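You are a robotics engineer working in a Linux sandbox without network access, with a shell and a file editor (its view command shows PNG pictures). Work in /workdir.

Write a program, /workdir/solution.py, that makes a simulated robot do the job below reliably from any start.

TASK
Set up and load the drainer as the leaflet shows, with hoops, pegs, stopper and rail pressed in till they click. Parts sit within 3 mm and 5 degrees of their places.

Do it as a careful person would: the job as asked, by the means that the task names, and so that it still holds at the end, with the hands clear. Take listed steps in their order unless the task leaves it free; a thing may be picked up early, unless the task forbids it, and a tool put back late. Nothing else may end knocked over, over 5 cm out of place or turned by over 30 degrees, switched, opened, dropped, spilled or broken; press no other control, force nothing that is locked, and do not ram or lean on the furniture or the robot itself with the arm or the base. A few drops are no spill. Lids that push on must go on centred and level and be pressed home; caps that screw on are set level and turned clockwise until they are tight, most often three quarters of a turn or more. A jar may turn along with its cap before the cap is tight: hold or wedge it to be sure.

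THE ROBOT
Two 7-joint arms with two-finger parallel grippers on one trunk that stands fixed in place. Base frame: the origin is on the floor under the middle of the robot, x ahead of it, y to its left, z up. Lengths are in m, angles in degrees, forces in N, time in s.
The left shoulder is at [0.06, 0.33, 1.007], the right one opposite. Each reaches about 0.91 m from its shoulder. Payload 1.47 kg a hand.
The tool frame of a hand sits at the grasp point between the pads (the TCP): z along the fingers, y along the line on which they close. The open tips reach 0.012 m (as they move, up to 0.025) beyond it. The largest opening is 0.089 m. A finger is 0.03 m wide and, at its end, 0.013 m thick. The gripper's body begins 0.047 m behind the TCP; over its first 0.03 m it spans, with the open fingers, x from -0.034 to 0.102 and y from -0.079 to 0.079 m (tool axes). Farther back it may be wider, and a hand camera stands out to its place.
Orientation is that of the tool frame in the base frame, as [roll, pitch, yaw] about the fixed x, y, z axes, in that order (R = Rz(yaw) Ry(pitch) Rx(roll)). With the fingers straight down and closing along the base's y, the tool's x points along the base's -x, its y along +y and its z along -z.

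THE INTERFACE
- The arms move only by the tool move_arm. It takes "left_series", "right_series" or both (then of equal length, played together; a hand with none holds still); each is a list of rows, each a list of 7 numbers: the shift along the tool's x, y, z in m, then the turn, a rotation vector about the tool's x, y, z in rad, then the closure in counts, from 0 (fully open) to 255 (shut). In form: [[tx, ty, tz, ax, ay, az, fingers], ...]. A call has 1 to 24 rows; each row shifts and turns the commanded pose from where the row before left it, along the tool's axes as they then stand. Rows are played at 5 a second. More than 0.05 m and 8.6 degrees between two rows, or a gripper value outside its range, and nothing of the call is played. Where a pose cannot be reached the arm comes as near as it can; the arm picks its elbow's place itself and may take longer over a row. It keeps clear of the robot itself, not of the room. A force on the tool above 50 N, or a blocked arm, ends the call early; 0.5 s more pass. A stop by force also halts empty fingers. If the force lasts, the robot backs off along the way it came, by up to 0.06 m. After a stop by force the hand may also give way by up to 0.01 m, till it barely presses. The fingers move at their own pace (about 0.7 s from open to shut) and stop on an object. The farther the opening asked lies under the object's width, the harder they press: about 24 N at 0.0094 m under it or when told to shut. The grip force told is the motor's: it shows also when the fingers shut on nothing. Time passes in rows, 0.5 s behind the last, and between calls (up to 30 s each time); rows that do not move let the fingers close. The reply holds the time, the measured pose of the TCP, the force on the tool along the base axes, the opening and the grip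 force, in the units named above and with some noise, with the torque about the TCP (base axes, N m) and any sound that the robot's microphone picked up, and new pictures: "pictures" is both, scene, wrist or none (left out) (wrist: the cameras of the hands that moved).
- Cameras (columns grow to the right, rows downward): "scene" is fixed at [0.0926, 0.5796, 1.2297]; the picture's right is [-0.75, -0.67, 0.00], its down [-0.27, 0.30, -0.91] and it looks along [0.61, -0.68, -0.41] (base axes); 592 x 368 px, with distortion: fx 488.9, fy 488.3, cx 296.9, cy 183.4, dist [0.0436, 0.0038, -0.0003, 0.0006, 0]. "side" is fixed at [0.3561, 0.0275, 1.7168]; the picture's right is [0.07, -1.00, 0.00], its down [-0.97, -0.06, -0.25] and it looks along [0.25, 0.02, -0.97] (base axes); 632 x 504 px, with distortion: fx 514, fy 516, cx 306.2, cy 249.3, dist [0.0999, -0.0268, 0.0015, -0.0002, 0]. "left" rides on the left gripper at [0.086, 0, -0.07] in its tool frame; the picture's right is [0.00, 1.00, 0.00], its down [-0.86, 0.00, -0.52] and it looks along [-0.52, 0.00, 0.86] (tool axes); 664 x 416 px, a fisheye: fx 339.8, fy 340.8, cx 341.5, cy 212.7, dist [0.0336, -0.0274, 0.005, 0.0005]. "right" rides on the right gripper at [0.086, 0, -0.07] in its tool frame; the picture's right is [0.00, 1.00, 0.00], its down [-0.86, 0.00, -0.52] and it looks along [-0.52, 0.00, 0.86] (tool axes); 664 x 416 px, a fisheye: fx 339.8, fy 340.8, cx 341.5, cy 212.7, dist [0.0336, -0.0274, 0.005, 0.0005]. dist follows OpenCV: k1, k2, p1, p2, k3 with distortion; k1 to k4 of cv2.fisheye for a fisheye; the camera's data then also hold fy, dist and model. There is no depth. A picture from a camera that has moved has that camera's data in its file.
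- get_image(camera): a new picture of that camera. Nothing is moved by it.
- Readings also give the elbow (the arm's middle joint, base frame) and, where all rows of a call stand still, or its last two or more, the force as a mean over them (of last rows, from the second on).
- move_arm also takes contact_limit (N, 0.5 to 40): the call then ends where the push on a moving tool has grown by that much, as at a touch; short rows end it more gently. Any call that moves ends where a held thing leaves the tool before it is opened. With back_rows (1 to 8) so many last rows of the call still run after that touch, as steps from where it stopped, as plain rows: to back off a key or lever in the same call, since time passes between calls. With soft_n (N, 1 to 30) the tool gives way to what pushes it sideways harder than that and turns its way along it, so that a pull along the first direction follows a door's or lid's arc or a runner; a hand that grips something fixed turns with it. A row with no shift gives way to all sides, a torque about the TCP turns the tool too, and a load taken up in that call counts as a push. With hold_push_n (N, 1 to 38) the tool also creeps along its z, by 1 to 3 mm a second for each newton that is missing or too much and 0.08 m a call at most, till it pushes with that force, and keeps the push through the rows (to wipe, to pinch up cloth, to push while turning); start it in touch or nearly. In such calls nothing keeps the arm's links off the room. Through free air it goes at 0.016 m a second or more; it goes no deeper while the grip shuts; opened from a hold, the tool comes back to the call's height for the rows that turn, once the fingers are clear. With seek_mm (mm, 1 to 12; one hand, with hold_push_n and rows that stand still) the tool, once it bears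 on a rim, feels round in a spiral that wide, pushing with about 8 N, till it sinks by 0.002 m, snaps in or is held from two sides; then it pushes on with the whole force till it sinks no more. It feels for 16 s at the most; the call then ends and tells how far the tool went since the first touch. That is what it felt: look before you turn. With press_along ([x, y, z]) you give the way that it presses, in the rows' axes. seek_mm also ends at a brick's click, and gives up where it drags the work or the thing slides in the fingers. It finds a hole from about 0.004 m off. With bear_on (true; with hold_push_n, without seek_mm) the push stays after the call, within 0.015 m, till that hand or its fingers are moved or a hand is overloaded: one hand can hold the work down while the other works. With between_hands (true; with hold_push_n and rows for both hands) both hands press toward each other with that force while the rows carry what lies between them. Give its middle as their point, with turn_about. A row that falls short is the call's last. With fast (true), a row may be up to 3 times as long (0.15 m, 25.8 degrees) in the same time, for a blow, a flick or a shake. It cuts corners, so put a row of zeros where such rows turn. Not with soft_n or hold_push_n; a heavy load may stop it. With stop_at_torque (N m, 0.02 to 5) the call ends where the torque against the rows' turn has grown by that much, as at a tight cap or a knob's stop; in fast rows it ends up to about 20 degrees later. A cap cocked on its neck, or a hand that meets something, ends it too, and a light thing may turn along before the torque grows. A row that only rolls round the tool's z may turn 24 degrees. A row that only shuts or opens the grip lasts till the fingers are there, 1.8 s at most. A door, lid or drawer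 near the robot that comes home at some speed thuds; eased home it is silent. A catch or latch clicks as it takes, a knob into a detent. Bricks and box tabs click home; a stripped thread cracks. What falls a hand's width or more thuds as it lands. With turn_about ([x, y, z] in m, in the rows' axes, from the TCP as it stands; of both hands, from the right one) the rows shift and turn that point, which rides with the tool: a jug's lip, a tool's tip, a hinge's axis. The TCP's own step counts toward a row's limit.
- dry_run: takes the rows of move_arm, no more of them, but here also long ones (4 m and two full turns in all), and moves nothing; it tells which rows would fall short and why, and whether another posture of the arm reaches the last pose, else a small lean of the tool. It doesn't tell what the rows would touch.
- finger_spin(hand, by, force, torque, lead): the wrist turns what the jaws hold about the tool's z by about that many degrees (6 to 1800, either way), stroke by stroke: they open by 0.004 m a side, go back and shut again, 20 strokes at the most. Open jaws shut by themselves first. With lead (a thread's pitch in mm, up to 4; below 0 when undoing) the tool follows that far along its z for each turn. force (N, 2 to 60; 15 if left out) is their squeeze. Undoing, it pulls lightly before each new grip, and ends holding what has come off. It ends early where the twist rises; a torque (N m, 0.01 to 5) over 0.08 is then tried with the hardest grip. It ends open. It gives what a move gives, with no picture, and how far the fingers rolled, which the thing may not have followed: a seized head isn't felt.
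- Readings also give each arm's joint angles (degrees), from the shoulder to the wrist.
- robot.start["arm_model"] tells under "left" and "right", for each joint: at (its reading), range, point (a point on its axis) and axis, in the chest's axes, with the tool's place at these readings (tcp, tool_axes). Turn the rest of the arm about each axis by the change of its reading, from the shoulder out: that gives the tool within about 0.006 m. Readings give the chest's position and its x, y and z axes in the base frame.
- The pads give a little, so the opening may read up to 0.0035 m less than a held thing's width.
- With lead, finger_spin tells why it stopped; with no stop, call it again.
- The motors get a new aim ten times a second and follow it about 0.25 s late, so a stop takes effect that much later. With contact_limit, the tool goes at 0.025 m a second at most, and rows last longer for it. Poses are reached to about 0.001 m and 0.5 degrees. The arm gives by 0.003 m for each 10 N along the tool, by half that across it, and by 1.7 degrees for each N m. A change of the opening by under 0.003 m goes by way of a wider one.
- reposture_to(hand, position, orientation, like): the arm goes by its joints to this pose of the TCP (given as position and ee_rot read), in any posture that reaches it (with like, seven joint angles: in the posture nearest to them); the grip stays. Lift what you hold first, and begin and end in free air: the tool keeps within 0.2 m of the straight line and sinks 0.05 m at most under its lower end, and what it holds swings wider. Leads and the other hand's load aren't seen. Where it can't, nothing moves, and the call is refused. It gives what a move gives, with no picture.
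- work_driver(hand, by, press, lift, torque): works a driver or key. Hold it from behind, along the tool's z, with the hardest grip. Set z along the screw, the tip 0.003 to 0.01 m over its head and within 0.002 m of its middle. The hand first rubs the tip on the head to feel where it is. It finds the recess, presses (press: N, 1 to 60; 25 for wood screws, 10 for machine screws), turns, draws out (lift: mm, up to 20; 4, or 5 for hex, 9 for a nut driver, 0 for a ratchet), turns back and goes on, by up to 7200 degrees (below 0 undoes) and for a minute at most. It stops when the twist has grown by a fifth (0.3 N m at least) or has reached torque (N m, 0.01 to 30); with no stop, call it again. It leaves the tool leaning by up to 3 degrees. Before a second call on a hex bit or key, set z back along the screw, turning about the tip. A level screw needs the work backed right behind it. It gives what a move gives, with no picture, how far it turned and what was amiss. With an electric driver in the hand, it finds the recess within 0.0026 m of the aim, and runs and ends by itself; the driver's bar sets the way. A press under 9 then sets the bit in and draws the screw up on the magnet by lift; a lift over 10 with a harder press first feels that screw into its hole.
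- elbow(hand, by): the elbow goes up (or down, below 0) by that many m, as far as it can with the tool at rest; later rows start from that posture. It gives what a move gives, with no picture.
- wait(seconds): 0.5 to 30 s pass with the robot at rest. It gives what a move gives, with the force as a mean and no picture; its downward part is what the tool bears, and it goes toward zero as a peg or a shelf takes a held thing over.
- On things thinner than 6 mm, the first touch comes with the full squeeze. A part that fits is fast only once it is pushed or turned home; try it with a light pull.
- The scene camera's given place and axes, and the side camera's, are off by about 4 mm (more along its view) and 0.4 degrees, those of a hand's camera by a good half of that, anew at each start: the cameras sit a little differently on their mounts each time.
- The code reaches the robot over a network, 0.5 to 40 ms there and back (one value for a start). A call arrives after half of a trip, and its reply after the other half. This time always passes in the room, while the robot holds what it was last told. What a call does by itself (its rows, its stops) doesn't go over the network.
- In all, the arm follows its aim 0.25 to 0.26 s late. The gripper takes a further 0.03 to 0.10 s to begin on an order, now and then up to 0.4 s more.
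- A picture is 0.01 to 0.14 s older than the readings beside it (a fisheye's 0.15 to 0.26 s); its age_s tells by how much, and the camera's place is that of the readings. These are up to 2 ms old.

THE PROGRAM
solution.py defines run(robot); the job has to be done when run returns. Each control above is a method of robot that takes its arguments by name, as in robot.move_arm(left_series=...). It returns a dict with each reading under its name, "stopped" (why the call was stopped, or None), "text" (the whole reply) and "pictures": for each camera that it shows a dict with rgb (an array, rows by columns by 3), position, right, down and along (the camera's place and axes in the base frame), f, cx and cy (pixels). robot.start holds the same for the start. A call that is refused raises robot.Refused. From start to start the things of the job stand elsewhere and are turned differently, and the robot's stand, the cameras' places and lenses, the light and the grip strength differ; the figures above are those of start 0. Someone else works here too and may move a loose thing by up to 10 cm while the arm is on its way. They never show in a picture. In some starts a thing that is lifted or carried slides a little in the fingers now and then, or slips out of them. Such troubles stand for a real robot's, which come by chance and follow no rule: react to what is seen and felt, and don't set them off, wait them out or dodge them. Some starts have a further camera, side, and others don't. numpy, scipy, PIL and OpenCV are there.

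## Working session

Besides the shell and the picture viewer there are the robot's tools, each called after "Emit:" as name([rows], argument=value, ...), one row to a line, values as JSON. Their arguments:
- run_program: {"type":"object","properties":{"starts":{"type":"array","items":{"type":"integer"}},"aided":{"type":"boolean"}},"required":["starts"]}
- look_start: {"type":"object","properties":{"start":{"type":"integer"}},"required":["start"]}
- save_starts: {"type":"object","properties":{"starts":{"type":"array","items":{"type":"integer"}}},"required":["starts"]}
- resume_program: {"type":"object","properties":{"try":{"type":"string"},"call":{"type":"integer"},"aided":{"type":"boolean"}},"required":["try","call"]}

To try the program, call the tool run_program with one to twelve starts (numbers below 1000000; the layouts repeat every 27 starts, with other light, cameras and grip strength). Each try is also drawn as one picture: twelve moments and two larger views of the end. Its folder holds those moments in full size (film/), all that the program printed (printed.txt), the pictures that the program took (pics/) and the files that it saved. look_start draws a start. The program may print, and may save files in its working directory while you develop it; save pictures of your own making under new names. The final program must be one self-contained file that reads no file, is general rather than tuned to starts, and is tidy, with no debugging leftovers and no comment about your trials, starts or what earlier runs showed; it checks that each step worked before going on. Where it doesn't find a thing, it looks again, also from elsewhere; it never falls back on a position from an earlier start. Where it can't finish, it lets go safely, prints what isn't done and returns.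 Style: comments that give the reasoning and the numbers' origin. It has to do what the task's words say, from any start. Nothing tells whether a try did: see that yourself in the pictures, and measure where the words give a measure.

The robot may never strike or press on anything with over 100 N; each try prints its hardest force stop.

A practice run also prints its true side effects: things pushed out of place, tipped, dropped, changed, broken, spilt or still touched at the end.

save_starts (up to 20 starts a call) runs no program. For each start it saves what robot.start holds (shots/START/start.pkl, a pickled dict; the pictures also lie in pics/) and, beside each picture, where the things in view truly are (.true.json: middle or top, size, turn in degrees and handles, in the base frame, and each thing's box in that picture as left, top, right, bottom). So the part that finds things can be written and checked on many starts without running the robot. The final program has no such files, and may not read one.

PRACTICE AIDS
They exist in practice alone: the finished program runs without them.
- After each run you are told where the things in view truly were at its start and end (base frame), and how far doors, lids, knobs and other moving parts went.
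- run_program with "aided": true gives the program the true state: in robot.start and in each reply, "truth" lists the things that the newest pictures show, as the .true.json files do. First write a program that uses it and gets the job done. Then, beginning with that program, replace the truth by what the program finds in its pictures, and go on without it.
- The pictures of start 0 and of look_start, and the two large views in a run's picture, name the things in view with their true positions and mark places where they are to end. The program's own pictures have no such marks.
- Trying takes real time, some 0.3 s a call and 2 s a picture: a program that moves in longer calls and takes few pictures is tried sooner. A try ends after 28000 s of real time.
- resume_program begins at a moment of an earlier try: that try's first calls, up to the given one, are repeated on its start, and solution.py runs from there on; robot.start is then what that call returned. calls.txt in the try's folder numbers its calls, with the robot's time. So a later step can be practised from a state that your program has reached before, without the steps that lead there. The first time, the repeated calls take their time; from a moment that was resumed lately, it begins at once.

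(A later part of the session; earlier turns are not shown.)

```bash
cd /workdir; cat src/4_arm*
```

```text
# ---------------------------------------------------------------- the arms

class Trouble(Exception):
    """A step went wrong in a way that a new look and a new try may mend."""


class Arm:
    """One arm: its readings, its kinematics and its moves."""

    # Elbow up, with the wrist bent down, to either side, or up.
    SEEDS = np.radians([(0, 15, 0, 100, q5, q6, 0) for q5, q6 in ((0, 50), (-80, 50), (80, 50), (0, -45))])
    # The arm as balls: from the elbow to the wrist, then wrist, body, camera and fingers.
    FOREARM = np.linspace(0, 1, 5)[:, None]
    HAND = np.array([(0, 0, -0.17), (0, 0.04, -0.08), (0, -0.04, -0.08), (0.08, 0, -0.085),
                     (0, 0.03, -0.01), (0, -0.03, -0.01)])
    RADII = np.array([0.085, 0.075, 0.07, 0.07, 0.075, 0.06, 0.06, 0.06, 0.04, 0.045, 0.045])

    def __init__(self, robot, side, listen):
        start, model = robot.start, robot.start["arm_model"][side]
        chest = pose(np.transpose(start["chest axes"]), start["chest position"])
        self.robot, self.side, self.listen = robot, side, listen
        self.pivots, self.axes = apply(chest, np.array(model["point"])), unit(model["axis"]) @ chest[:3, :3].T
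        self.zero, self.limits = np.radians(model["at"]), np.radians(model["range"])
        self.tool = chest @ pose(spin(spin_of(np.transpose(model["tool_axes"]))), model["tcp"])
        self.load = self.hold = None        # the thing in the hand, and its pose in the tool frame
        self.closure = self.troubles = 0     # troubles: how often a step has failed with this load
        self.pose = None
        self.read(start)
        self.aim = self.pose                # the commanded pose, which the rows shift and turn
        self.lens = start["pictures"][side]
        camera = np.column_stack([self.lens[axis] for axis in ("right", "down", "along")])
        self.mount = inverse(self.pose) @ pose(spin(spin_of(camera)), self.lens["position"])

    def read(self, reply):
        def reading(name):
            return np.array(reply[f"{self.side}_{name}"], float)

        now = pose(Rotation.from_euler("xyz", reading("ee_rot"), degrees=True).as_matrix(), reading("position"))
        self.trail, self.pose = np.array([now if self.pose is None else self.pose, now]), now
        self.joints, self.width = np.radians(reading("joint angles")), float(reading("gripper_width"))
        if self.load:
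            self.load.pose = self.pose @ self.hold

    @property
    def shape(self):
        return hand_shape(round(self.width / MM))

    def forward(self, joints):
        """For a stack of postures: the tool's pose and each joint's pivot and axis."""
        turns = spin((joints - self.zero)[..., None] * self.axes)
        links = pose(turns, self.pivots - np.einsum("...ij,...j->...i", turns, self.pivots))
        for i in range(1, 7):
            links[..., i, :, :] = links[..., i - 1, :, :] @ links[..., i, :, :]
        pivots, axes = (np.einsum("...ij,...j->...i", links[..., :3, :3], v) for v in (self.pivots, self.axes))
        return links[..., 6, :, :] @ self.tool, pivots + links[..., :3, 3], axes

    def solve(self, goals, joints, rounds, ease=0.0):
        """Damped least squares, as the robot follows rows; ease draws the elbow upright.

        Gives the joints and whether they reach the goals. 0.3 m weighs turns against shifts.
        """
        for _ in range(rounds):
            tools, pivots, axes = self.forward(joints)
            miss = np.concatenate([(goals - tools)[..., :3, 3], 0.3 * spin_of(goals @ inverse(tools))], -1)
            slopes = np.concatenate([np.cross(axes, tools[..., None, :3, 3] - pivots), 0.3 * axes], -1)
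            drift = -ease * joints * (0, 0, 1, 0, 0.15, 0, 0)
            wanted = miss - np.einsum("...i,...ij->...j", drift, slopes)
            gram = np.swapaxes(slopes, -1, -2) @ slopes + 1e-4 * np.eye(6)
            change = drift + (slopes @ np.linalg.solve(gram, wanted[..., None]))[..., 0]
            joints = joints + change / np.maximum(1, np.abs(change).max(-1, keepdims=True) / 0.5)
        return joints, np.linalg.norm(miss, axis=-1) < 2 * MM

    def strain(self, joints):
        """What a posture costs: joints near their ends, the elbow swung out or nearly straight."""
        spare = np.degrees(np.minimum(joints - self.limits[:, 0], self.limits[:, 1] - joints))
        degrees = np.degrees(joints)
        cost = (2 * np.sum(np.maximum(1 - spare / 45, 0) ** 2, -1) + (degrees[..., 2] / 70) ** 2
                + (degrees[..., 4] / 150) ** 2 + np.maximum((70 - degrees[..., 3]) / 25, 0) ** 2)
        # The arm is at full stretch with the elbow at 28 degrees. Plans are made with
        # an empty hand and keep a reserve, which may be used up once the load is taken.
        reserve = 0 if self.load else 4
        return np.where((spare.min(-1) > 3 + reserve) & (degrees[..., 3] > 34 + reserve), cost, np.inf)

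    def postures(self, goals):
        """For each goal a posture from each seed, and its strain (infinite if out of reach)."""
        flat = goals.reshape(-1, 4, 4)
        joints = np.zeros((len(flat), len(self.SEEDS), 7))
        strain = np.full(joints.shape[:2], np.inf)
        # The wrist is 0.25 m behind the TCP and gets no farther than 0.74 m from the shoulder.
        within = np.linalg.norm(flat[:, :3, 3] - 0.25 * flat[:, :3, 2] - self.pivots[0], axis=1) < 0.74
        chosen = np.flatnonzero(within & (flat[:, 2, 2] < 0.1))
        if len(chosen):
            _, first, copies = np.unique(flat[chosen].reshape(-1, 16).round(2), axis=0,
                                         return_index=True, return_inverse=True)
            found, reached = self.solve(flat[chosen[first], None], np.tile(self.SEEDS, (len(first), 1, 1)), 22, 0.3)
            found = (found + np.pi) % (2 * np.pi) - np.pi
            joints[chosen] = found[copies.ravel()]
            strain[chosen] = np.where(reached, self.strain(found), np.inf)[copies.ravel()]
        return joints.reshape(goals.shape[:-2] + joints.shape[1:]), strain.reshape(goals.shape[:-2] + (-1,))

    def track(self, path, joints):
        """The postures that the arm will take along a path, as far as it can keep to it."""
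        track = []
        for goal in path:
            joints, reached = self.solve(goal, joints, 4)
            # The robot slows down for a joint that has far to go; 25 to 30 degrees in a row is a wrist flip.
            flips = track and np.degrees(np.abs(joints - track[-1])).max() > (30 if self.load else 25)
            if not reached or flips or np.isinf(self.strain(joints)):
                break
            track.append(joints)
        return np.array(track)

    def follow(self, path, joints):
        """The postures along a path, or None if the arm cannot keep to all of it."""
        track = self.track(path, joints)
        return track if len(track) == len(path) else None

    def balls(self, joints):
        tools, pivots, _ = self.forward(np.atleast_2d(joints))
        forearm = pivots[:, None, 3] + self.FOREARM * (pivots[:, None, 4] - pivots[:, None, 3])
        return np.concatenate([forearm, apply(tools, self.HAND)], 1)

    def distance_to(self, other, joints):
        """How near this arm comes, in any of the postures, to the other arm and what they hold."""
        mine, theirs = self.balls(joints), other.balls(other.joints)[0]
        least = (np.linalg.norm(mine[:, :, None] - theirs, axis=-1) - self.RADII[:, None] - self.RADII).min()
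        if self.load:
            middles = apply(self.forward(np.atleast_2d(joints))[0] @ self.hold, self.load.shape.middle)
            least = min(least, (np.linalg.norm(middles - theirs, axis=-1) - self.RADII).min() - self.load.shape.radius)
        if other.load:
            least = min(least, (np.linalg.norm(mine - other.load.middle, axis=-1) - self.RADII).min()
                        - other.load.shape.radius)
        return least

    def command(self, rows, **options):
        """Play rows of six numbers; tells whether the arm was stopped."""
        reply = self.robot.move_arm(**{self.side + "_series": [[*row, self.closure] for row in rows.tolist()]}, **options)
        aim = functools.reduce(np.matmul, pose(spin(rows[:, 3:]), rows[:, :3]), self.aim)
        self.heed(reply, None if reply["stopped"] or "hold_push_n" in options else aim)
        return bool(reply["stopped"])

    def heed(self, reply, aim):
        """Take in the reply to a move. If the move fell short, the robot goes on from where the tool is."""
        self.read(reply)
        self.listen(reply)
        self.aim = self.pose if aim is None or apart(aim, self.pose)[0] > 5 * MM else aim
        if self.load and self.has_lost_it():
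            raise Trouble(f"the {self.load.kind.name} has left the {self.side} hand")

    def has_lost_it(self):
        return self.width < self.gripped - min(5 * MM, self.gripped / 2)

    def play(self, path, **options):
        """Move through the poses, a row for each; tells whether the arm was stopped on the way."""
        aim, rows = self.aim, []
        for goal in np.concatenate([line(a, b, 0.049, 8.5) for a, b in zip([aim, *path], path)]):
            # The robot keeps four decimals of a row. What is lost goes into the next, or it would add up.
            step = inverse(aim) @ goal
            rows.append(np.r_[step[:3, 3], spin_of(step)].round(4))
            aim = aim @ pose(spin(rows[-1][3:]), rows[-1][:3])
        return any(self.command(np.array(rows[i:i + 24]), **options) for i in range(0, len(rows), 24))

    def move(self, path):
        """Follow a path through free air."""
        # Half a degree of error at the start of a long way puts its end 5 mm off; much more is a hindrance.
        if self.play(path) or apart(self.pose, path[-1])[0] > 15 * MM:
            raise Trouble(f"the {self.side} arm did not get where it was sent")

    def feel(self, goal, force=3.0):
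        """Move straight to a pose, slowly; tells whether a touch ended the move."""
        return self.play(line(self.aim, goal, 5 * MM, 2), contact_limit=force)

    def steady(self, goal, gauge, point=np.zeros(3)):
        """Work the tool onto a pose; tells whether it touched something.

        The columns of gauge are three directions, each divided by the miss that
        is allowed along it at the point (in the tool frame).
        The joints stick and slip, which scatters the tool by about 0.5 mm round
        its aim. Making up for all of a miss would add to that, so only half is.
        """
        for _ in range(8):
            if np.linalg.norm(apply(goal - self.pose, point) @ gauge) < 1 and apart(self.pose, goal)[1] < 0.5:
                break
            self.aim = between(self.aim, self.pose, 0.5)
            if self.feel(goal):
                return True
        return False

    def home_in(self, stations, point):
        """Feel through the poses, and so learn how far a point of the tool lags; tells whether it touched something.

        On the move the scatter evens out, so for a stroke that follows only the mean of the misses is made up for.
        """
        for count, station in enumerate(stations, 1):
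            if self.feel(station):
                return True
            self.aim = shifted(self.aim, apply(self.pose - self.aim, point) / count)
        return False

    def jaws(self, opening, on_the_way=False):
        """Set the opening, or let the fingers narrow to it during the next move."""
        closure = max(round(255 * (1 - opening / 0.0889)), 0)   # the counts are evenly spread over the 89 mm
        if on_the_way:
            self.closure = max(closure, self.closure)
        elif closure != self.closure:
            self.closure = closure
            self.command(np.zeros((2, 6)))

    def take(self, thing, hold):
        self.load, self.hold, self.gripped, self.troubles = thing, hold, self.width, 0
        thing.pose = self.pose @ hold
        self.taken_from = thing.middle

    def let_go(self, opening):
        self.jaws(opening)
        self.load = None

    def reposture(self, goal, joints):
        """Go to a pose by the joints; tells whether the robot found a way."""
        orientation = Rotation.from_matrix(goal[:3, :3]).as_euler("xyz", degrees=True)
        try:
            reply = self.robot.reposture_to(hand=self.side, position=goal[:3, 3].tolist(),
                                            orientation=orientation.tolist(), like=np.degrees(joints).tolist())
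        except self.robot.Refused:
            return False
        self.heed(reply, goal)
        return True
```

```bash
cd /workdir; sed -n 272,472p src/6_job*
```

```text
            + [socket(STOPPERS, DRAIN, 8), socket(RAILS, RAIL_SLOT, 12)]
            # The hook has 1.5 mm of play either way, and half a newton sideways on the top bar unclicks the
            # rail. So the cup comes down well off the bars and moves over last, with its 13 mm lip just above.
            # Let go, it swings about its hook till it rests on the lower bar.
            + [Step(CUPS, RAILS, at(-21.5 * MM, 0, 27 * MM), [(-12, 0, 36), *descent(29, 18, -2.5), (0, 0, 16)],
                    ((0.6, 2, 0.4), (0.2, 0.6, 0.4)), sag=at(z=0.085) @ about(EY, -1.5) @ at(z=-0.085)),
               # The divider's foot meets the hook 84 mm, the cup's mouth 81 mm and its ribs 76 mm above its seat.
               # It keeps toward the hook, for a touch on the other side adds to the pull of the cup's weight.
               Step(DIVIDERS, CUPS, at(-5.5 * MM, 0, 4 * MM), [(0, 0, 100), *descent(98, 86, 0.3)],
                    ((1, 0.6, 0.7), (0.6, 1, 1)), EY, drop=66)]
            # A saucer stands on the two ledges and leans back on a hoop. Upright, it passes the hoops with 2 mm
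            # to spare, and a graze unclicks them. Tipped forward, it has the next hoop's top in its hollow
            # and 4 mm to spare. So the one farther from the pegs goes first.
            + [Step(SAUCERS, TRAY, at((x - 7.3) * MM, 0, 81.4 * MM) @ about(EY, 90), descent(82, 68),
                    ((1, 0.4, 0.3), (0.3, 1.5, 1.5)), sag=tipped(0.5, -2.3), slant=tipped(-2.5, 10)) for x in (-95, -65)]
            + [Step(GLASSES, TRAY, on_floor(spot), [(0, 0, 75), *descent(65, 18)], ((1.5, 1.5, 0.3), 0.3))
               for spot in PEG_SOCKETS])


class Job(Finder):
    """Carries out the leaflet."""

    def __init__(self, robot):
        super().__init__(robot)
        self.steps = leaflet()

    def holder_of(self, step):
        holders = self.all_of(step.holder) or [self.seek(step.holder)]
        if not holders[0]:
            raise Trouble(f"the {step.holder.name} is nowhere to be seen")
        return holders[0]

    def goal_of(self, step):
        """The pose that the part is aimed at, and the holder's axes."""
        place = self.holder_of(step).pose
        return place @ step.place, place[:3, :3]

    def ends_of(self, step):
        """The poses in which the part may be let go, and the offset from them at which it is measured."""
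        goal, axes = self.goal_of(step)
        return shifted(goal @ step.slant, step.drop * EZ) @ step.kind.twins, axes @ step.entry[0] - step.drop * EZ

    def fetch(self, thing, grip):
        """Look at the thing once more from close by, then grip it."""
        arm, planned = grip.arm, thing.pose
        arm.jaws(grip.width + grip.spare, on_the_way=True)
        self.travel(arm, hover_over(thing.pose @ inverse(grip.hold)), grip.posture)
        arm.jaws(grip.width + grip.spare)
        views = self.look(arm)
        if not self.still_there(thing, views):
            self.find_again(thing)
            raise Trouble(f"the {thing.kind.name} was not where it had been")
        self.audit(views, thing)
        tool = thing.pose @ inverse(grip.hold)
        if thing.misfit(planned)[0] > 4 * MM or thing.misfit(planned)[1] > 6:
            raise Trouble(f"the {thing.kind.name} has shifted")
        touched = (arm.feel(tool @ at(z=-BACK_OFF)) or arm.feel(tool @ at(z=-4 * MM))
                   or arm.steady(tool, np.eye(3) / (0.8 * MM, 0.8 * MM, 1.2 * MM)))
        if grip.depth < 2.5 * MM and not touched:   # no more than the error in height: the tips feel for the board
            arm.feel(tool @ at(z=2 * MM))
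        hindered = touched and apart(arm.pose, tool)[0] > 2.5 * MM
        if hindered:
            self.blocked.append(tool)
        else:
            arm.jaws(0)
        # The pads give, so the opening may read up to 3.5 mm under the part's width.
        if hindered or not max(grip.width - 4 * MM, 1.2 * MM) < arm.width < grip.width + 3 * MM:
            arm.jaws(grip.width + grip.spare)
            self.leave(arm)
            if thing not in self.holders:
                self.find_again(thing)
            raise Trouble(f"the hand {'met something on its way to' if hindered else 'did not close well on'} the {thing.kind.name}")
        self.holders.pop(thing, None)
        arm.take(thing, shifted(grip.hold, (inverse(arm.pose) @ tool)[:3, 3] * (1, 0, 1)))   # the pads centre it along y
        # Holders are up to 8 mm deep and fit closely, so the thing is eased out.
        arm.move(line(arm.aim, shifted(arm.aim, 12 * MM * EZ), 4.1 * MM))

    def leave(self, arm):
        back = arm.pose @ at(z=-BACK_OFF)
        arm.move(np.concatenate([line(arm.pose, back, 9 * MM), line(back, shifted(back, RISE * EZ), 0.025)]))

    def watch(self, arm, line_of_sight, weight):
        """Bring the other arm to where its camera sees what this one holds, if it can along the given line."""
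        thing = arm.load
        points = thing.shape.points[::len(thing.shape.points) // 60]
        points = apply(thing.pose, points[points[:, 2] < 0.045] if thing.kind is DIVIDERS else points)
        self.face([self.other(arm)], points, thing, lambda rays: weight * (1 - np.abs(rays @ line_of_sight)))

    def show(self, arm, closely=False):
        """Pictures of what an arm holds, by both cameras.

        A slide or a turn between the pads shows best from along the line on which they close.
        The twist of a thin plate shows only from a little to either side of its edge.
        """
        if not closely:
            self.watch(arm, arm.pose[:3, 1], 4)
            return self.look(*self.arms)
        views = []
        for turn, arms in ((-20, [self.other(arm)]), (20, self.arms)):
            self.watch(arm, (arm.load.pose @ about(EZ, turn))[:3, 0], 20)
            views += self.look(*arms)
        return views

    def find_in_hand(self, arm, views):
        """Find out how the held thing sits; tells whether it could be made out.

        It can slide and turn between the pads, but they centre and square it
        better than a camera can see. A saucer's wall and the divider's head have some play.
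        """
        thing, axes = arm.load, arm.pose[:3, :3]
        pads = arm.pose @ at(z=0.015)
        lever, (play, twist) = thing.middle - pads[:3, 3], {SAUCERS: (0.7, 0.7), DIVIDERS: (0.3, 1.2)}.get(thing.kind, (0.01, 0.01))
        near, far = (doubt((shift, play, shift), (twist * turn, turn, twist * turn), axes, lever)
                     for shift, turn in ((0.8, 1.0), (3, 4)))
        downhill = axes[2, 1] * axes[:, 1] - EZ
        slid = [shifted(pads @ about(EY, turn) @ inverse(pads) @ thing.pose, drop * MM * downhill)
                for drop, turn in ((0, 0), (7, 0), (0, 9), (0, -9), (-7, 0), (14, 0), (4, 20), (4, -20))]
        seen = (self.confirm(thing, views, [(thing.pose, near, 8)] + [(place, far, 18) for place in slid])
                or self.confirm(thing, views, [(thing.pose, doubt(3, 4, axes, lever), 18)]))
        if seen:
            fit({thing: near}, views, self.things, 6)
        arm.hold = inverse(arm.pose) @ thing.pose
        return seen or length(traces([thing], views, self.things)) < 25     # the pads hide too much to tell

    def find_base(self, views, sure=False):
        """Keep track of the base, which a press may shove a little.

        The survey places it to 0.2 mm, 250 readings only to 0.6 mm and 0.25 degrees. So a small
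        change is taken over in part, and a large one only after two more pictures.
        """
        base = self.holder_of(self.steps[0])
        known, there = base.pose, self.still_there(base, views)
        readings, (distance, angle) = length(traces([base], views, self.things)), apart(known, base.pose)
        if there and distance < 1.5 * MM and angle < 0.6:
            self.put(base, between(known, base.pose, readings / (readings + 500)))
        elif not sure:
            self.put(base, known)
            self.find_base(views + self.look_round(base.middle, 2), sure=True)
        elif not there:
            self.find_again(base)
            raise Trouble("the base is not where it had been")

    def locate(self, step, views):
        """Refit a part that has been put in; tells whether it sits within the task's 3 mm and 5 degrees."""
        thing, (goal, axes) = step.part, self.goal_of(step)
        there = thing.twin_of(goal)
        # Its seat leaves it little play, and that steadies the fit. A rail that is unclicked leans.
        seated = [(there @ step.sag, doubt(*step.play, axes), 8)]
        if step.kind is RAILS:
            seated += [(there @ about(EY, lean), doubt(0.5, 1.2), 8) for lean in (-7.5, 7.5, -4, 4)]
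        seen = (self.confirm(thing, views, seated)
                or self.confirm(thing, views, [(thing.pose, doubt(3, 3), 16), (there, doubt(6, 6), 24)]))
        distance, angle = thing.misfit(goal)
        # Nothing centres a glass, so it must keep the limit by the error of this measurement too.
        good = seen and distance < (2.2 if step.kind is GLASSES else 3) * MM and angle < (2.5 if step.clicks else 5)
        if good and step.clicks:        # then it sits exactly on its seat
            self.put(thing, goal)
        return good

    def check(self, step, views):
        """Make sure that a part sits in its place; a doubt is settled by two more pictures."""
        thing = step.part
        if self.locate(step, views):
            return
        views = views + self.look_round(thing.middle, 2)
        if self.locate(step, views):
            return
        there = self.still_there(thing, views)
        if step.clicks:
            self.fast.discard(thing)
            self.shaken.add(thing)
        if not (there and step.kind is RAILS):
            step.part = None
        if not there:
            self.find_again(thing)
        raise Trouble(f"the {thing.kind.name} does not sit in its place")

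    def review(self):
        """Look at the drainer from three sides and check the rail and the load, for one part may nudge another."""
        views = self.look_round(self.holder_of(self.steps[0]).middle)
        self.find_base(views)
        for step in self.steps:
            if step.part and (step.kind is RAILS or not step.clicks):
                self.check(step, views)

    def check_holders(self, step, views):
        """Make sure of the base, and of the parts that are to carry this one."""
        if step.holder is TRAY:
            return self.find_base(views)
        below = next(other for other in self.steps if other.kind is step.holder)
        self.check_holders(below, views)
        self.check(below, views)

    def height_left(self, arm, step):
        return arm.load.pose[2, 3] - self.goal_of(step)[0][2, 3]

    def aim(self, arm, step, aside):
        """Bring the held thing to the end of its entry, aside of it the way it fits tightest; tells whether it is there."""
        goal, axes = self.goal_of(step)
        final = shifted(arm.load.twin_of(goal @ step.slant) @ inverse(arm.hold), aside * axes @ step.tight)
        stations = shifted(final, step.entry[1:] @ axes.T)
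```

```bash
cd /workdir; cat src/5_moves*
```

```text
# ---------------------------------------------------------------- planning and moving

DOWN = about(EX, 180)       # fingers down, camera on the far side
BACK_OFF, RISE = 0.025, 0.045   # the hand leaves a grip along its fingers, then upward
SPARE_TO_TAKE, SPARE_TO_LEAVE = (12 * MM, 7 * MM), 7 * MM    # opening beyond the part's width
HEADROOM = 0.06             # a hand that holds something keeps that much higher
# How far the finger tips reach past the gripped point, and what a shallow grip costs.
DEPTHS = [(12 * MM, 0), (9 * MM, 0.1), (6 * MM, 0.3), (4 * MM, 0.6), (3 * MM, 0.9), (2 * MM, 1.4), (1 * MM, 2)]


def hover_over(tool):
    return shifted(tool @ at(z=-BACK_OFF), RISE * EZ)


def aimed(eyes, target, headings):
    """Camera poses at the eyes that look at the target; the picture's top points to the heading."""
    along = unit(np.asarray(target) - eyes)
    right = unit(np.cross(along, spin(np.radians(headings)[..., None] * EZ)[..., 0]))
    return pose(np.stack(np.broadcast_arrays(right, np.cross(along, right), along), -1), eyes)


def unlike(views, target):
    """A dislike of the directions from which a target has been seen: one view tells little of depth."""
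    seen = unit(np.array([view.camera[:3, 3] for view in views]).reshape(-1, 3) - target)
    return lambda rays: 3 * np.sum((rays @ seen.T) ** 4, 1)


def effort(a, b):
    """What it costs to go from one posture to another; a quarter turn of one joint costs 0.4."""
    return 0.16 * np.sum((a - b) ** 2, -1)


Grip = collections.namedtuple("Grip", "arm hold width spare depth cost posture")   # hold: the thing in the tool frame


class Mover:
    """Moves the two arms among the things that are known."""

    def __init__(self, robot):
        self.robot, self.board = robot, None
        self.arms = [Arm(robot, side, self.listen) for side in ("left", "right")]
        self.things, self.room = [], []
        self.fast, self.shaken = set(), set()   # parts that have clicked, and that may have come loose again
        self.blocked = []                       # grips on the way to which the hand met something

    def listen(self, reply):
        """A snap is a part going home, a pop one coming loose."""
        heard = " ".join(text for text in reply["text"].splitlines() if text.startswith("heard"))
        for sound in re.findall("snap|pop", heard):
            held = {arm.load for arm in self.arms if arm.load and arm.load.kind in CLICKING}
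            parts = (held if sound == "snap" else held & self.fast) or self.suspects()
            if sound == "snap":
                self.fast |= parts
                self.shaken -= parts
            elif not parts & self.shaken:       # a suspect that was fast after all pops as it is gripped
                self.fast -= parts
                self.shaken |= parts

    def suspects(self):
        """The clicked parts that a hand may just have pushed, itself or through loose things; else the nearest."""
        clicked, found = self.fast | self.shaken, set()
        others = [thing for thing in self.things if thing.kind not in (TRAY, PARTS_BOARD)]
        pushers = [(arm.shape, arm.trail) for arm in self.arms]
        for shape, places in pushers:
            for thing in [t for t in others if gaps(shape, places, [t], 6 * MM).min() < 6 * MM]:
                others.remove(thing)
                if thing in clicked:
                    found.add(thing)
                else:
                    pushers.append((thing.shape, thing.pose[None]))
        return found or set(sorted(clicked, key=lambda part: min(
            gaps(shape, places, [part], 1.0).min() for shape, places in pushers))[:1])

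    def other(self, arm):
        return self.arms[arm is self.arms[0]]

    def obstacles(self, but=None):
        return [thing for thing in self.things + self.room if thing is not but]

    def route(self, arm, start, joints, goal, posture, hand, load=None, hold=None, slants=(0, 0)):
        """The lowest way up, across and down that is clear: its poses and postures, or None.

        On the way across the tool turns as it would if every joint went evenly
        to its new angle. That takes the way round that the joints' ranges allow.
        High up the arm reaches less far, so it may have to climb, after 7 cm, or come down at a slant.
        """
        step, turn, margin = (0.03, 6, 0.014) if load else (0.04, 7.5, 0.022)
        turns = arm.forward(np.linspace(joints, posture, 21))[0]
        count = int(max(apart(start, goal)[0] / step, 20 * apart(turns[:-1], turns[1:])[1].max() / turn)) + 2
        direct = pose(arm.forward(np.linspace(joints, posture, count))[0][:, :3, :3],
                      np.linspace(start[:3, 3], goal[:3, 3], count))
        direct[0], direct[-1] = start, goal
        obstacles = self.obstacles(load)
        for lift in (0, 0.02, 0.04, 0.06, 0.08, 0.10, 0.125, 0.15, 0.18, 0.22, 0.26):
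            across = direct.copy()
            across[:, 2, 3] = np.maximum(direct[:, 2, 3], direct[:, 2, 3].min() + lift)
            knee = shifted(start, min((across[0] - start)[2, 3], 0.07 if slants[0] else 1) * EZ)
            across[:, 0, 3] -= np.linspace(*slants * (across[[0, -1]] - [knee, goal])[:, 2, 3], count)
            climb, descent = line(knee, across[0], step, turn)[:-1], line(across[-1], goal, step, turn)
            exposed = np.concatenate([climb, across, descent] if slants[1] else [climb, across])
            if gaps(hand, exposed, obstacles, margin).min() < margin:
                continue
            if load and gaps(load.shape, exposed @ hold, obstacles, margin).min() < margin:
                continue
            # The repeated poses at both corners keep the lagging arm from cutting them.
            path = np.concatenate([line(start, knee, step, turn), climb, across, across[-1:], descent])
            track = arm.track(path, joints)
            if len(track) < len(path):
                late = len(path) - len(track) < len(descent) + count / 2
                more = (slants[0], 0.7) if late else (0.7, slants[1])
                return self.route(arm, start, joints, goal, posture, hand, load, hold, more) if lift and more != slants else None
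            if self.other(arm).load and arm.distance_to(self.other(arm), track) < 0:
                continue
            forearm = arm.balls(track)[:, :len(arm.FOREARM)].reshape(-1, 3)
            if all(t.shape.nearest(apply(inverse(t.pose), forearm), 0.08) >= 0.08 for t in obstacles):
                return path, track
        return None

    def make_way(self, arm, track):
        """Send the other arm away if this one would come within 3 cm of it."""
        if arm.distance_to(self.other(arm), track) < 0.03 and not self.other(arm).load:
            self.park(self.other(arm))

    def follow_route(self, arm, path, track):
        self.make_way(arm, track)
        arm.move(path)

    def rest_pose(self, arm):
        """Before its own shoulder, well above the table and out of the other arm's way."""
        return at(0.42, np.sign(arm.pivots[0, 1]) * 0.42, 1.05) @ about(EY, -15) @ DOWN

    def way_for(self, arm, start, joints, goal, posture):
        """A route for the hand as it is now, with whatever it holds."""
        return self.route(arm, start, joints, goal, posture, arm.shape, arm.load, arm.hold)

    def park(self, arm):
        rest = self.rest_pose(arm)
        postures, strains = arm.postures(rest)
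        way = self.way_for(arm, arm.pose, arm.joints, rest, postures[np.argmin(strains)])
        if way and arm.distance_to(self.other(arm), way[1]) > 0:
            arm.move(way[0])
        else:
            self.withdraw(arm)
            arm.reposture(rest, postures[np.argmin(strains)])

    def withdraw(self, arm):
        """Up and back toward the arm's place of rest, as far as it gets without turning the tool."""
        back, ways, obstacles = pose(arm.aim[:3, :3], self.rest_pose(arm)[:3, 3]), [], self.obstacles(arm.load)
        bodies = [(arm.shape, np.eye(4))] + ([(arm.load.shape, arm.hold)] if arm.load else [])
        for height in np.array([1.0, 0.97, 0.94, 0.91, 0.88]) + HEADROOM * bool(arm.load):
            raised = shifted(arm.aim, max(height - arm.aim[2, 3], 0) * EZ)
            if not ways or all(gaps(shape, line(raised, back) @ hold, obstacles, 0.02).min() >= 0.02 for shape, hold in bodies):
                path = np.concatenate([line(arm.aim, raised), [raised], line(raised, back)])
                ways.append([arm.aim, *path[:len(arm.track(path, arm.joints))]])
        way = min(ways, key=lambda way: round(apart(way[-1], back)[0], 2))
        if apart(arm.aim, way[-1])[0] > 0.02:
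            arm.play(np.array(way[1:]))

    def gates(self, arm, goal, posture):
        """Where a hand can set out from to reach a pose in about the given posture: (pose, joints).

        Rows cannot set the elbow. If it is wrong where the arm stands, the arm
        must first move by its joints, which it may do only well above the table.
        """
        way = self.way_for(arm, arm.pose, arm.joints, goal, posture)
        if way and np.degrees(np.abs(way[1][-1] - posture)).max() < 25:
            yield arm.pose, arm.joints
        shoulder, partner = arm.pivots[0], self.other(arm)
        outward = shoulder + 0.48 * unit((goal[:3, 3] - shoulder) * (1, 1, 0))
        for x, y, _ in (outward, self.rest_pose(arm)[:3, 3], goal[:3, 3]):
            gate, joints = pose(goal[:3, :3], (x, y, max(goal[2, 3], 1.05 + HEADROOM * bool(arm.load)))), posture
            for station in line(goal, gate):
                joints = arm.solve(station, joints, 4)[0]
            if (np.isfinite(arm.strain(joints)) and not (partner.load and arm.distance_to(partner, joints) < 0.06)
                    and self.way_for(arm, gate, joints, goal, posture)):
                yield gate, joints

    def get_to(self, arm, goal, posture):
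        """Bring a hand to a pose, in about the given posture; tells whether there was a way."""
        for gate, joints in self.gates(arm, goal, posture):
            if gate is not arm.pose:
                self.withdraw(arm)
                self.make_way(arm, np.linspace(arm.joints, joints, 20))
                if not arm.reposture(gate, joints):
                    continue
            way = self.way_for(arm, arm.pose, arm.joints, goal, posture)
            if way:
                self.follow_route(arm, *way)
                return True
        return False

    def travel(self, arm, goal, posture):
        if not self.get_to(arm, goal, posture):
            raise Trouble(f"the {arm.side} arm finds no way")

    def clearance(self, tool, width, spare, thing):
        """How near the hand comes to other things at a grip: open on the way there, shut above it."""
        rises = np.array([0, 0.02, 0.045, 0.08])[:, None] * EZ
        way_in = np.concatenate([[tool @ at(z=-BACK_OFF / 2)], shifted(tool @ at(z=-BACK_OFF), rises)])
        obstacles, least = self.obstacles(thing), 8 * MM
        for opening, places in ((width + spare, tool[None]), (width, shifted(tool, rises)), (width + spare, way_in)):
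            if least > 0:
                least = gaps(hand_shape(round(opening / MM)), places, obstacles, least).min()
        return least

    def plan(self, thing, goals, lift, extra=0.0):
        """The best grip with which one arm can carry a thing to one of the goals, or None.

        lift is the offset from a goal at which the carrying ends; extra is a
        cost for each goal. Reach is worked out for all grips at once, the slower
        collision checks only for those that may still beat the best so far.
        """
        kind, options = thing.kind, []
        nominal = kind.frames @ at(z=-0.015)
        for arm in self.arms:
            first, before = arm.postures(thing.pose @ nominal)
            last, after = arm.postures(goals[:, None] @ nominal)
            costs = before[:, :, None] + after[:, :, None] + effort(first[:, :, None], last[:, :, None])
            costs = costs.reshape(*costs.shape[:2], -1)
            least = costs.min(-1) + kind.costs + np.reshape(extra, (-1, 1))
            for k, g in np.argwhere(np.isfinite(least)):
                i, j = divmod(np.argmin(costs[k, g]), len(arm.SEEDS))
                options.append((least[k, g], arm, goals[k], g, first[g, i], last[k, g, j]))
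        known = {}

        def squeeze(tool, width, spare):
            """What it costs to bring the hand that close to things; under 1 mm is too close."""
            key = (tool.round(4) + 0.0).tobytes(), width, spare
            if key not in known:
                tried = any(apart(tool, other)[0] < 0.01 and abs(tool[:3, 1] @ other[:3, 1]) > 0.93 for other in self.blocked)
                gap = 0 if tried else self.clearance(tool, width, spare, thing)
                known[key] = 1.5 * (1 - gap / (8 * MM)) ** 2 if gap > 1 * MM else np.inf
            return known[key]

        best, failures = None, 0
        for cost, arm, goal, g, first, last in sorted(options, key=lambda option: option[0]):
            bound, choice, width = best.cost - 0.05 if best else np.inf, None, kind.widths[g]
            if cost >= bound or failures > 25:
                break
            for aside, (depth, shallow), (narrow, spare) in itertools.product(kind.asides, DEPTHS, enumerate(SPARE_TO_TAKE)):
                hold = at(x=aside, z=tip_reach(width) - depth) @ inverse(kind.frames[g])
                total = cost + shallow + 0.4 * narrow + 0.6 * bool(aside)
                if total < bound:
                    total += squeeze(thing.pose @ inverse(hold), width, spare)
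                if total < bound:
                    total += squeeze(goal @ inverse(hold), width, SPARE_TO_LEAVE)
                if total < bound and all(hand_shape(round((width + s) / MM)).nearest(apply(hold, kind.shape.points), MM)
                                         >= MM for s in (spare, SPARE_TO_LEAVE)):
                    bound, choice = total, Grip(arm, hold, width, spare, depth, total, None)
            if choice:
                tool = thing.pose @ inverse(choice.hold)
                first = arm.solve(tool, first, 6)[0]
                approach = arm.follow(line(tool, hover_over(tool)), first)
                if approach is not None and self.carriage(arm, tool, first, thing, choice.hold, width, goal, last, lift):
                    best = choice._replace(posture=approach[-1])
                else:
                    failures += 1
        return best

    def carriage(self, arm, tool, joints, thing, hold, width, goal, posture, lift):
        """The route of a held thing to its place above the goal, if the arm can also finish from there."""
        final = goal @ inverse(hold)
        above = shifted(final, lift)
        way = self.route(arm, tool, joints, above, arm.solve(above, posture, 8)[0],
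                         hand_shape(round(width / MM)), thing, hold)
        if way and arm.follow(np.concatenate([line(above, final), line(final, hover_over(final))]), way[1][-1]) is not None:
            return way
        return None

    def carry(self, arm, goals, lift):
        """Carry what the arm holds to above the easiest of the goals, by rows alone if it can; gives that goal."""
        finals = goals @ inverse(arm.hold)
        postures, strains = arm.postures(finals)
        costs = strains + effort(postures, arm.joints)
        least, choice = np.inf, None
        for k, seed in zip(*np.unravel_index(np.argsort(costs, None), costs.shape)):
            if costs[k, seed] >= least:
                break
            gap = self.clearance(finals[k], arm.width, SPARE_TO_LEAVE, arm.load)
            total = costs[k, seed] + 1.5 * (1 - gap / (8 * MM)) ** 2
            if gap > -2 * MM and total < least:     # the last of the way is felt, so a graze does no harm
                way = self.carriage(arm, arm.pose, arm.joints, arm.load, arm.hold, arm.width, goals[k], postures[k, seed], lift)
                if total + 3 * (not way) < least:
                    least, choice = total + 3 * (not way), (k, seed, way)
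        if not choice:
            raise Trouble(f"there is no way to carry the {arm.load.kind.name}")
        k, seed, way = choice
        if way:
            self.follow_route(arm, *way)
        else:
            above = shifted(finals[k], lift)
            self.travel(arm, above, arm.solve(above, postures[k, seed], 8)[0])
        return goals[k]

    def hands(self):
        return [(arm.shape, arm.pose) for arm in self.arms]

    def vantage(self, arm, points, but, dislike):
        """The best pose from which an arm's camera sees the points: (cost, tool, posture).

        dislike gives a cost for each direction in which the camera may stand.
        """
        target = points.mean(0)
        ways = [(about(EZ, heading) @ about(EY, slope))[:3, 2]
                for heading in range(0, 360, 15) for slope in (20, 40, 55, 70, 80)]
        eyes = target + np.concatenate([np.array(ways) * distance for distance in (0.24, 0.30, 0.38)])
        tools = aimed(eyes[:, None], target, np.arange(0, 360, 45)).reshape(-1, 4, 4) @ inverse(arm.mount)
        tools = tools[tools[:, 2, 2] < -0.3]
        postures, strains = arm.postures(tools)
        costs = 0.5 * strains + effort(postures, arm.joints) + 0.4      # 0.4: for moving at all
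        postures = np.vstack([arm.joints, postures[np.arange(len(tools)), costs.argmin(1)]])
        tools, costs = np.concatenate([[arm.pose], tools]), np.r_[0, costs.min(1)]
        rays = (tools @ arm.mount)[:, :3, 3] - target
        costs += (np.linalg.norm(rays, axis=1) / 0.27) ** 2 + dislike(unit(rays))
        partner = self.other(arm)
        blockers = [(t.shape, t.pose) for t in self.things if t is not but]
        alike = [(t.shape, t.pose) for t in self.things if but and t is not but and t.kind.colour == but.kind.colour]
        best = (np.inf, None, None)
        for i in np.argsort(costs):
            if costs[i] >= best[0]:
                break
            if partner.load and arm.distance_to(partner, postures[i]) < 0.025:
                continue
            if gaps(arm.shape, tools[i:i + 1], self.obstacles(), 0.03)[0] < 0.03:
                continue
            sight = Sight(arm, tools[i], [(arm.shape, tools[i]), (partner.shape, partner.pose)])
            # Edges are faint before a background of their own colour.
            behind = 2.5 * points - 1.5 * sight.camera[:3, 3]
            total = costs[i] + 7 * (1 - np.mean(sight.shows(points, blockers) * (0.6 + 0.4 * sight.shows(behind, alike))))
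            if total < best[0] and (i == 0 or any(self.gates(arm, tools[i], postures[i]))):
                best = (total, tools[i], postures[i])
        return best

    def face(self, arms, points, but, dislike):
        """Bring the best placed of the arms to its vantage; gives that arm, or None."""
        for _ in range(2):      # the robot may leave the elbow elsewhere than it was asked to
            (cost, tool, posture), arm = min(((self.vantage(arm, points, but, dislike), arm) for arm in arms),
                                             key=lambda choice: choice[0][0])
            if np.isfinite(cost) and (apart(arm.pose, tool)[0] < MM or self.get_to(arm, tool, posture)):
                return arm
        return None

    def look(self, *arms):
        """A picture from each of the arms. A still row first: a picture is up to 0.26 s old."""
        reply = self.robot.move_arm(pictures="wrist", **{a.side + "_series": [[0] * 6 + [a.closure]] for a in arms})
        for arm in self.arms:
            arm.read(reply)
        self.listen(reply)
        return [View(reply["pictures"][arm.side]["rgb"], arm, self.hands()) for arm in arms]
```

```bash
cd /workdir; cat dbg.py mk.py lg.sh ed.py simall.sh; ls
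```

```text
# ======== development harness (not part of the final program)
import pickle, time, traceback, os
np.set_printoptions(precision=2, suppress=True, linewidth=220)
LOG = open('log.txt', 'w', buffering=1)
def log(*a): print(*a, file=LOG)
KINDS = {k.name: k for k in (TRAY, PARTS_BOARD, SURROUNDINGS, HOOPS, PEGS, STOPPERS, RAILS, CUPS, DIVIDERS, SAUCERS, GLASSES)}
TRUE = {'drainer base': 'base', 'saucer hoop': 'hoop', 'orange peg': 'peg', 'black drain stopper': 'stopper', 'steel rail': 'rail',
        'hooked cutlery cup': 'cup', 'cup divider': 'divider', 'saucer': 'saucer', 'amber tea glass': 'glass'}
class Enough(Exception): pass
class Spy:
    def __init__(s, robot):
        s.r, s.start, s.Refused, s.n, s.t, s.truth, s.last = robot, robot.start, robot.Refused, 0, 0, None, None
    def __getattr__(s, name):
        def call(**kw):
            s.n += 1
            if s.t > LIMIT: raise Enough()
            try: r = getattr(s.r, name)(**kw)
            except s.Refused as e:
                log('  #%d %s REFUSED %s' % (s.n, name, e)); raise
            s.t = r.get('time_s', s.t); s.last = r
            if r.get('pictures'): s.truth = r.get('truth')
            h = kw.get('hand') or ('left' if 'left_series' in kw else 'right')
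            opt = {k: (np.round(v, 2).tolist()) for k, v in kw.items() if k in ('contact_limit', 'hold_push_n', 'seek_mm', 'soft_n')}
            e = ''
            if name == 'move_arm' and not r['stopped']:
                rows = np.array(kw[h + '_series']); A = functools.reduce(np.matmul, pose(spin(rows[:, 3:6]), rows[:, :3]), JOB[0].arms[h == 'right'].aim)
                e = 'e%s a%s' % (((r[h + '_position'] - A[:3, 3]) * 1e3).round(1), np.degrees(spin_of(Rotation.from_euler('xyz', r[h + '_ee_rot'], degrees=True).as_matrix() @ A[:3, :3].T)).round(1))
            stop = r['stopped'] or ''
            if 'changed by as much' in stop: stop = 'TOUCH' + stop.split()[3]
            log('  #%d t%.0f %s n%d %s p%s %s F%s w%.1f %s %s' % (s.n, s.t, h[0] + ('' if name == 'move_arm' else ' ' + name), len(kw.get(h + '_series', ())), ' '.join(k[0] + str(v) for k, v in opt.items()), (np.array(r[h + '_position']) * 1e3).round(1), e,
                np.array(r[h + '_contact_force']).round().astype(int), r[h + '_gripper_width'] * 1e3, stop[:110], ' '.join(l for l in r['text'].splitlines() if l.startswith(('heard', 'note', 'seek')))))
            return r
        return call
def err(job, thing):
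    T = [t for t in (job.robot.truth or []) if TRUE.get(t['name']) == thing.kind.name]
    if not T: return ''
    t = min(T, key=lambda t: np.linalg.norm(thing.middle - t['centre']))
    return 'err%s tilt %.1f/%s' % (((thing.middle - t['centre']) * 1e3).round(1), angle_between(thing.pose[:3, 2], EZ), t.get('tilt', 0))
def state(job):
    ix = lambda t: job.things.index(t) if t in job.things else None
    return dict(n=job.robot.n, things=[(t.kind.name, t.pose) for t in job.things], room=[t.pose for t in job.room],
                holders=[(ix(a), ix(b)) for a, b in job.holders.items()], parts=[ix(s.part) for s in job.steps], fast=[ix(t) for t in job.fast], shaken=[ix(t) for t in job.shaken],
                arms=[dict(mount=a.mount, closure=a.closure, load=ix(a.load), hold=a.hold, gripped=getattr(a, 'gripped', 0), pose=a.pose, aim=a.aim, joints=a.joints, width=a.width) for a in job.arms])
def restore(job, S):
    job.things = [Thing(KINDS[k], p) for k, p in S['things']]; job.room = [Thing(SURROUNDINGS, p) for p in S['room']]
    get = lambda i: None if i is None else job.things[i]
    job.board = (job.all_of(PARTS_BOARD) or [None])[0]; job.holders = {get(a): get(b) for a, b in S['holders'] if a is not None and b is not None}
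    for s, i in zip(job.steps, S['parts']): s.part = get(i)
    job.fast = {get(i) for i in S.get('fast', [i for i in S['parts'] if i is not None and get(i).kind in CLICKING])}; job.shaken = {get(i) for i in S.get('shaken', [])}
    for a, d in zip(job.arms, S['arms']): a.__dict__.update(d); a.load = get(d['load'])
def wrap(cls, name, before=None, after=None):
    old = getattr(cls, name)
    def new(s, *a, **k):
        if before: before(s, *a)
        t0 = time.process_time(); r = old(s, *a, **k)
        if after: after(s, r, time.process_time() - t0, *a)
        return r
    setattr(cls, name, new)
def _look(job, views, dt, *arms):
    pickle.dump(dict(state=state(job), truth=job.robot.truth, views=[(v.arm.side, cv2.imencode('.png', job.robot.last['pictures'][v.arm.side]['rgb'])[1]) for v in views]),
                open('look%03d.pkl' % job.robot.n, 'wb'))
wrap(Mover, 'look', after=_look)
def _conf(job, r, dt, thing, views, guesses):
    if views and job.robot.n > 0 and thing in job.things:
        F = traces([thing], views, job.things)
        log('      %s %s match %.2f tint %.2f n%s moved %s %.1fdeg %s cpu %.1f' % ('fit' if r else 'NOFIT', thing.kind.name, match(F), tint(thing, views, job.things), [round(f.weight.sum()) for f in F], ((thing.middle - apply(guesses[0][0], thing.shape.middle)) * 1e3).round(1), apart(guesses[0][0], thing.pose)[1], err(job, thing), dt))
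wrap(Finder, 'confirm', after=_conf)
_fit = fit
def fit(doubts, views, scene, window=10, arms=()):
    first = {t: t.middle for t in doubts}; R = {t: t.pose for t in doubts}; found = _fit(doubts, views, scene, window, arms)
    if arms:
        for t in doubts: log('      fit %s w%d match %.2f n%s moved %s %.1fdeg %s' % (t.kind.name, window, match(found), [round(f.weight.sum()) for f in found], ((t.middle - first[t]) * 1e3).round(1), apart(R[t], t.pose)[1], err(JOB[0], t)))
    return found
VERBOSE, JOB = [True], [None]
def quiet(*a): VERBOSE[0] = False
def loud(job, r, dt, *a):
    VERBOSE[0] = True
    if isinstance(r, list):
        for t in r: log('   found', t.kind.name, (t.middle * 1e3).round(1), err(job, t), 'cpu %.1f' % dt)
        if not r: log('   no', a[0].name, 'cpu %.1f' % dt)
def _admit(job, r, dt, cands, views, count):
    log('   admit', cands[0][1].kind.name if cands else '', np.sort([m for m, t in cands])[::-1][:5], *['%s %s' % ((t.middle * 1e3).round(1), err(job, t)) for t in r])
wrap(Finder, 'admit', after=_admit)
def _do(job, step):
    pickle.dump(state(job), open('state%03d.pkl' % job.robot.n, 'wb')); log('== step', job.steps.index(step), step.kind.name, 'call', job.robot.n, 't%.0f' % job.robot.t)
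wrap(Job, 'do', _do)
wrap(Job, 'fetch', lambda job, thing, g: log('   fetch %s %s cost %.1f w%.0f+%.0f z%s x%s' % (thing.kind.name, g.arm.side, g.cost, g.width * 1e3, g.spare * 1e3, (thing.pose @ inverse(g.hold))[:3, 2], (thing.pose @ inverse(g.hold))[:3, 0])))
def _off(job, arm, step):
    goal, axes = job.goal_of(step); return ((arm.load.pose - arm.load.twin_of(goal))[:3, 3] @ axes * 1e3).round(1)
for _n in ('aim', 'land', 'sink'): wrap(Job, _n, after=lambda job, r, dt, arm, step, *a, _n=_n: log('   ' + _n, step.kind.name, r if _n != 'sink' else '', _off(job, arm, step)))
def _loc(job, r, dt, step, views):
    d, a = step.part.misfit(job.goal_of(step)[0]); log('   locate', step.kind.name, r, '%.1f mm %.1f deg' % (d * 1e3, a))
wrap(Job, 'locate', after=_loc)
wrap(Job, 'review', lambda job: log('== review'))
wrap(Job, 'watch', after=lambda job, r, dt, arm, *a: log('   watch', (job.other(arm).pose @ job.other(arm).mount)[:3, 3] - arm.load.middle, 'cpu %.1f' % dt))
wrap(Mover, 'suspects', after=lambda job, r, dt: log('   suspects', [(t.kind.name, (t.middle * 1e3).round()) for t in r]))
wrap(Mover, 'plan', after=lambda job, r, dt, t, *a: dt > 4 and log('   plan', t.kind.name, r and round(r.cost, 1), 'cpu %.0f' % dt))
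wrap(Job, 'press', after=lambda job, r, dt, *a: log('   press', r))
_print = print
def print(*a, **k):
    _print(*a, **k)
    if 'file' not in k: _print('>>', *a, file=LOG)
_run = run
_init = Job.__init__
def _new_init(job, robot):
    JOB[0] = job
    if RESUME:
        now = robot.start; robot.start = pickle.load(open(RESUME[0] + '/start.pkl', 'rb')); _init(job, robot)
        S = pickle.load(open(RESUME[0] + '/state%03d.pkl' % RESUME[1], 'rb')); restore(job, S); robot.n = S['n']
        for a, d in zip(job.arms, S['arms']): a.read(now); a.aim = d.get('aim', a.pose)
        job.survey = lambda: None
    else: _init(job, robot)
    only = ONLY
    if PER: only = PER[min(PER, key=lambda k: np.abs(np.array(k) - robot.start['left_position']).sum())]
    if only: job.steps[:] = [job.steps[i] for i in only]
    pickle.dump(robot.start, open('start.pkl', 'wb'))
Job.__init__ = _new_init
def run(robot):
    try: _run(Spy(robot))
    except Enough: log('ENOUGH')
    except Exception:
        log(traceback.format_exc()); raise
    log('cpu %.0f' % time.process_time())
import sys,glob,os
src=''.join(open(f).read() for f in sorted(glob.glob('/workdir/src/[0-9]_*.py')))
if len(sys.argv)>1 and sys.argv[1]=='final': pass
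else:
    src+=open('/workdir/dbg.py').read()
    src+='\nONLY=[%s]'%os.environ.get('ONLY','')
    import pickle
    per={tuple(pickle.load(open('/workdir/shots/%s/start.pkl'%p.split(':')[0],'rb'))['left_position']):eval('[%s]'%p.split(':')[1]) for p in os.environ.get('PER','').split()}
    src+='\nPER=%r'%per
    src+='\nLIMIT=%s'%os.environ.get('LIMIT','1500')
    src+='\nRESUME=%r\n'%((('/workdir/runs/'+sys.argv[1],int(sys.argv[2])) if len(sys.argv)>2 else None),)
    if os.environ.get('EXP'): src+=open('/workdir/'+os.environ['EXP']).read()
compile(src,'s','exec'); open('/workdir/solution.py','w').write(src)
for d in runs/$1_start*; do echo "--- $d"; grep -h "${2:-pop\|^##\|^>>\|suspects\|sink div\|sink cup\|Error\|locate.*False}" $d/log.txt | sed 's/array//g; s/  */ /g' | cut -c1-${3:-170}; done
def sub(p,old,new):
    p='/workdir/src/'+[f for f in __import__('os').listdir('/workdir/src') if f.startswith(str(p))][0] if isinstance(p,int) else p
    s=open(p).read(); assert s.count(old)==1,(s.count(old),old); open(p,'w').write(s.replace(old,new))
def span(p,start,end,new):
    p='/workdir/src/'+[f for f in __import__('os').listdir('/workdir/src') if f.startswith(str(p))][0] if isinstance(p,int) else p
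    s=open(p).read(); assert s.count(start)==1,(s.count(start),start); i=s.index(start); k=s.index(end,i+1) if end else len(s); open(p,'w').write(s[:i]+new+s[k:])
export OMP_NUM_THREADS=1 OPENBLAS_NUM_THREADS=1
for n in "$@"; do timeout 700 nice -n 19 python3 sim.py $n 2>&1 | uniq; done > simall.txt
ba.py
camlib.py
dbg.py
dev.py
e1.py
e2.py
e3.py
e4.py
e5.py
e6.py
e7.py
e8.py
e9.py
ed.py
kin.py
lg.sh
lib0.py
meas.py
mk.py
mont.py
mounts.pkl
o1.txt
o2.txt
p1.py
p2.py
p3.py
p4.py
p5.py
p6.py
p7.py
pics
post.txt
rep.py
runs
shots
sim.py
simall.sh
simall.txt
solution.py
src
src_bak_ctx
src_bak_ctx2
src_bak_ctx3
src_bak_ctx4
src_bak_ctx5
src_bak_ctx6
start0
t1.py
t10.py
t11.py
t12.py
t13.py
t14.py
t15.py
t16.py
t17.py
t18.py
t19.py
t2.py
t20.py
t21.py
t22.py
t23.py
t24.py
t25.py
t26.py
t27.py
t28.py
t29.py
t3.py
t30.py
t31.py
t32.py
t33.py
t34.py
t35.py
t36.py
t37.py
t38.py
t39.py
t4.py
t40.py
t41.py
t42.py
t43.py
t44.py
t45.py
t46.py
t47.py
t48.py
t49.py
t5.py
t50.pkl
t50.py
t51.py
t52.py
t53.py
t54.py
t55.py
t56.py
t57.py
t58.py
t59.py
t6.py
t60.py
t61.py
t62.py
t63.py
t7.py
t8.py
t9.py
v
x1.py
x10.py
x11.py
x2.py
x3.py
x4.py
x5.py
x6.py
x7.py
x8.py
x9.py
```

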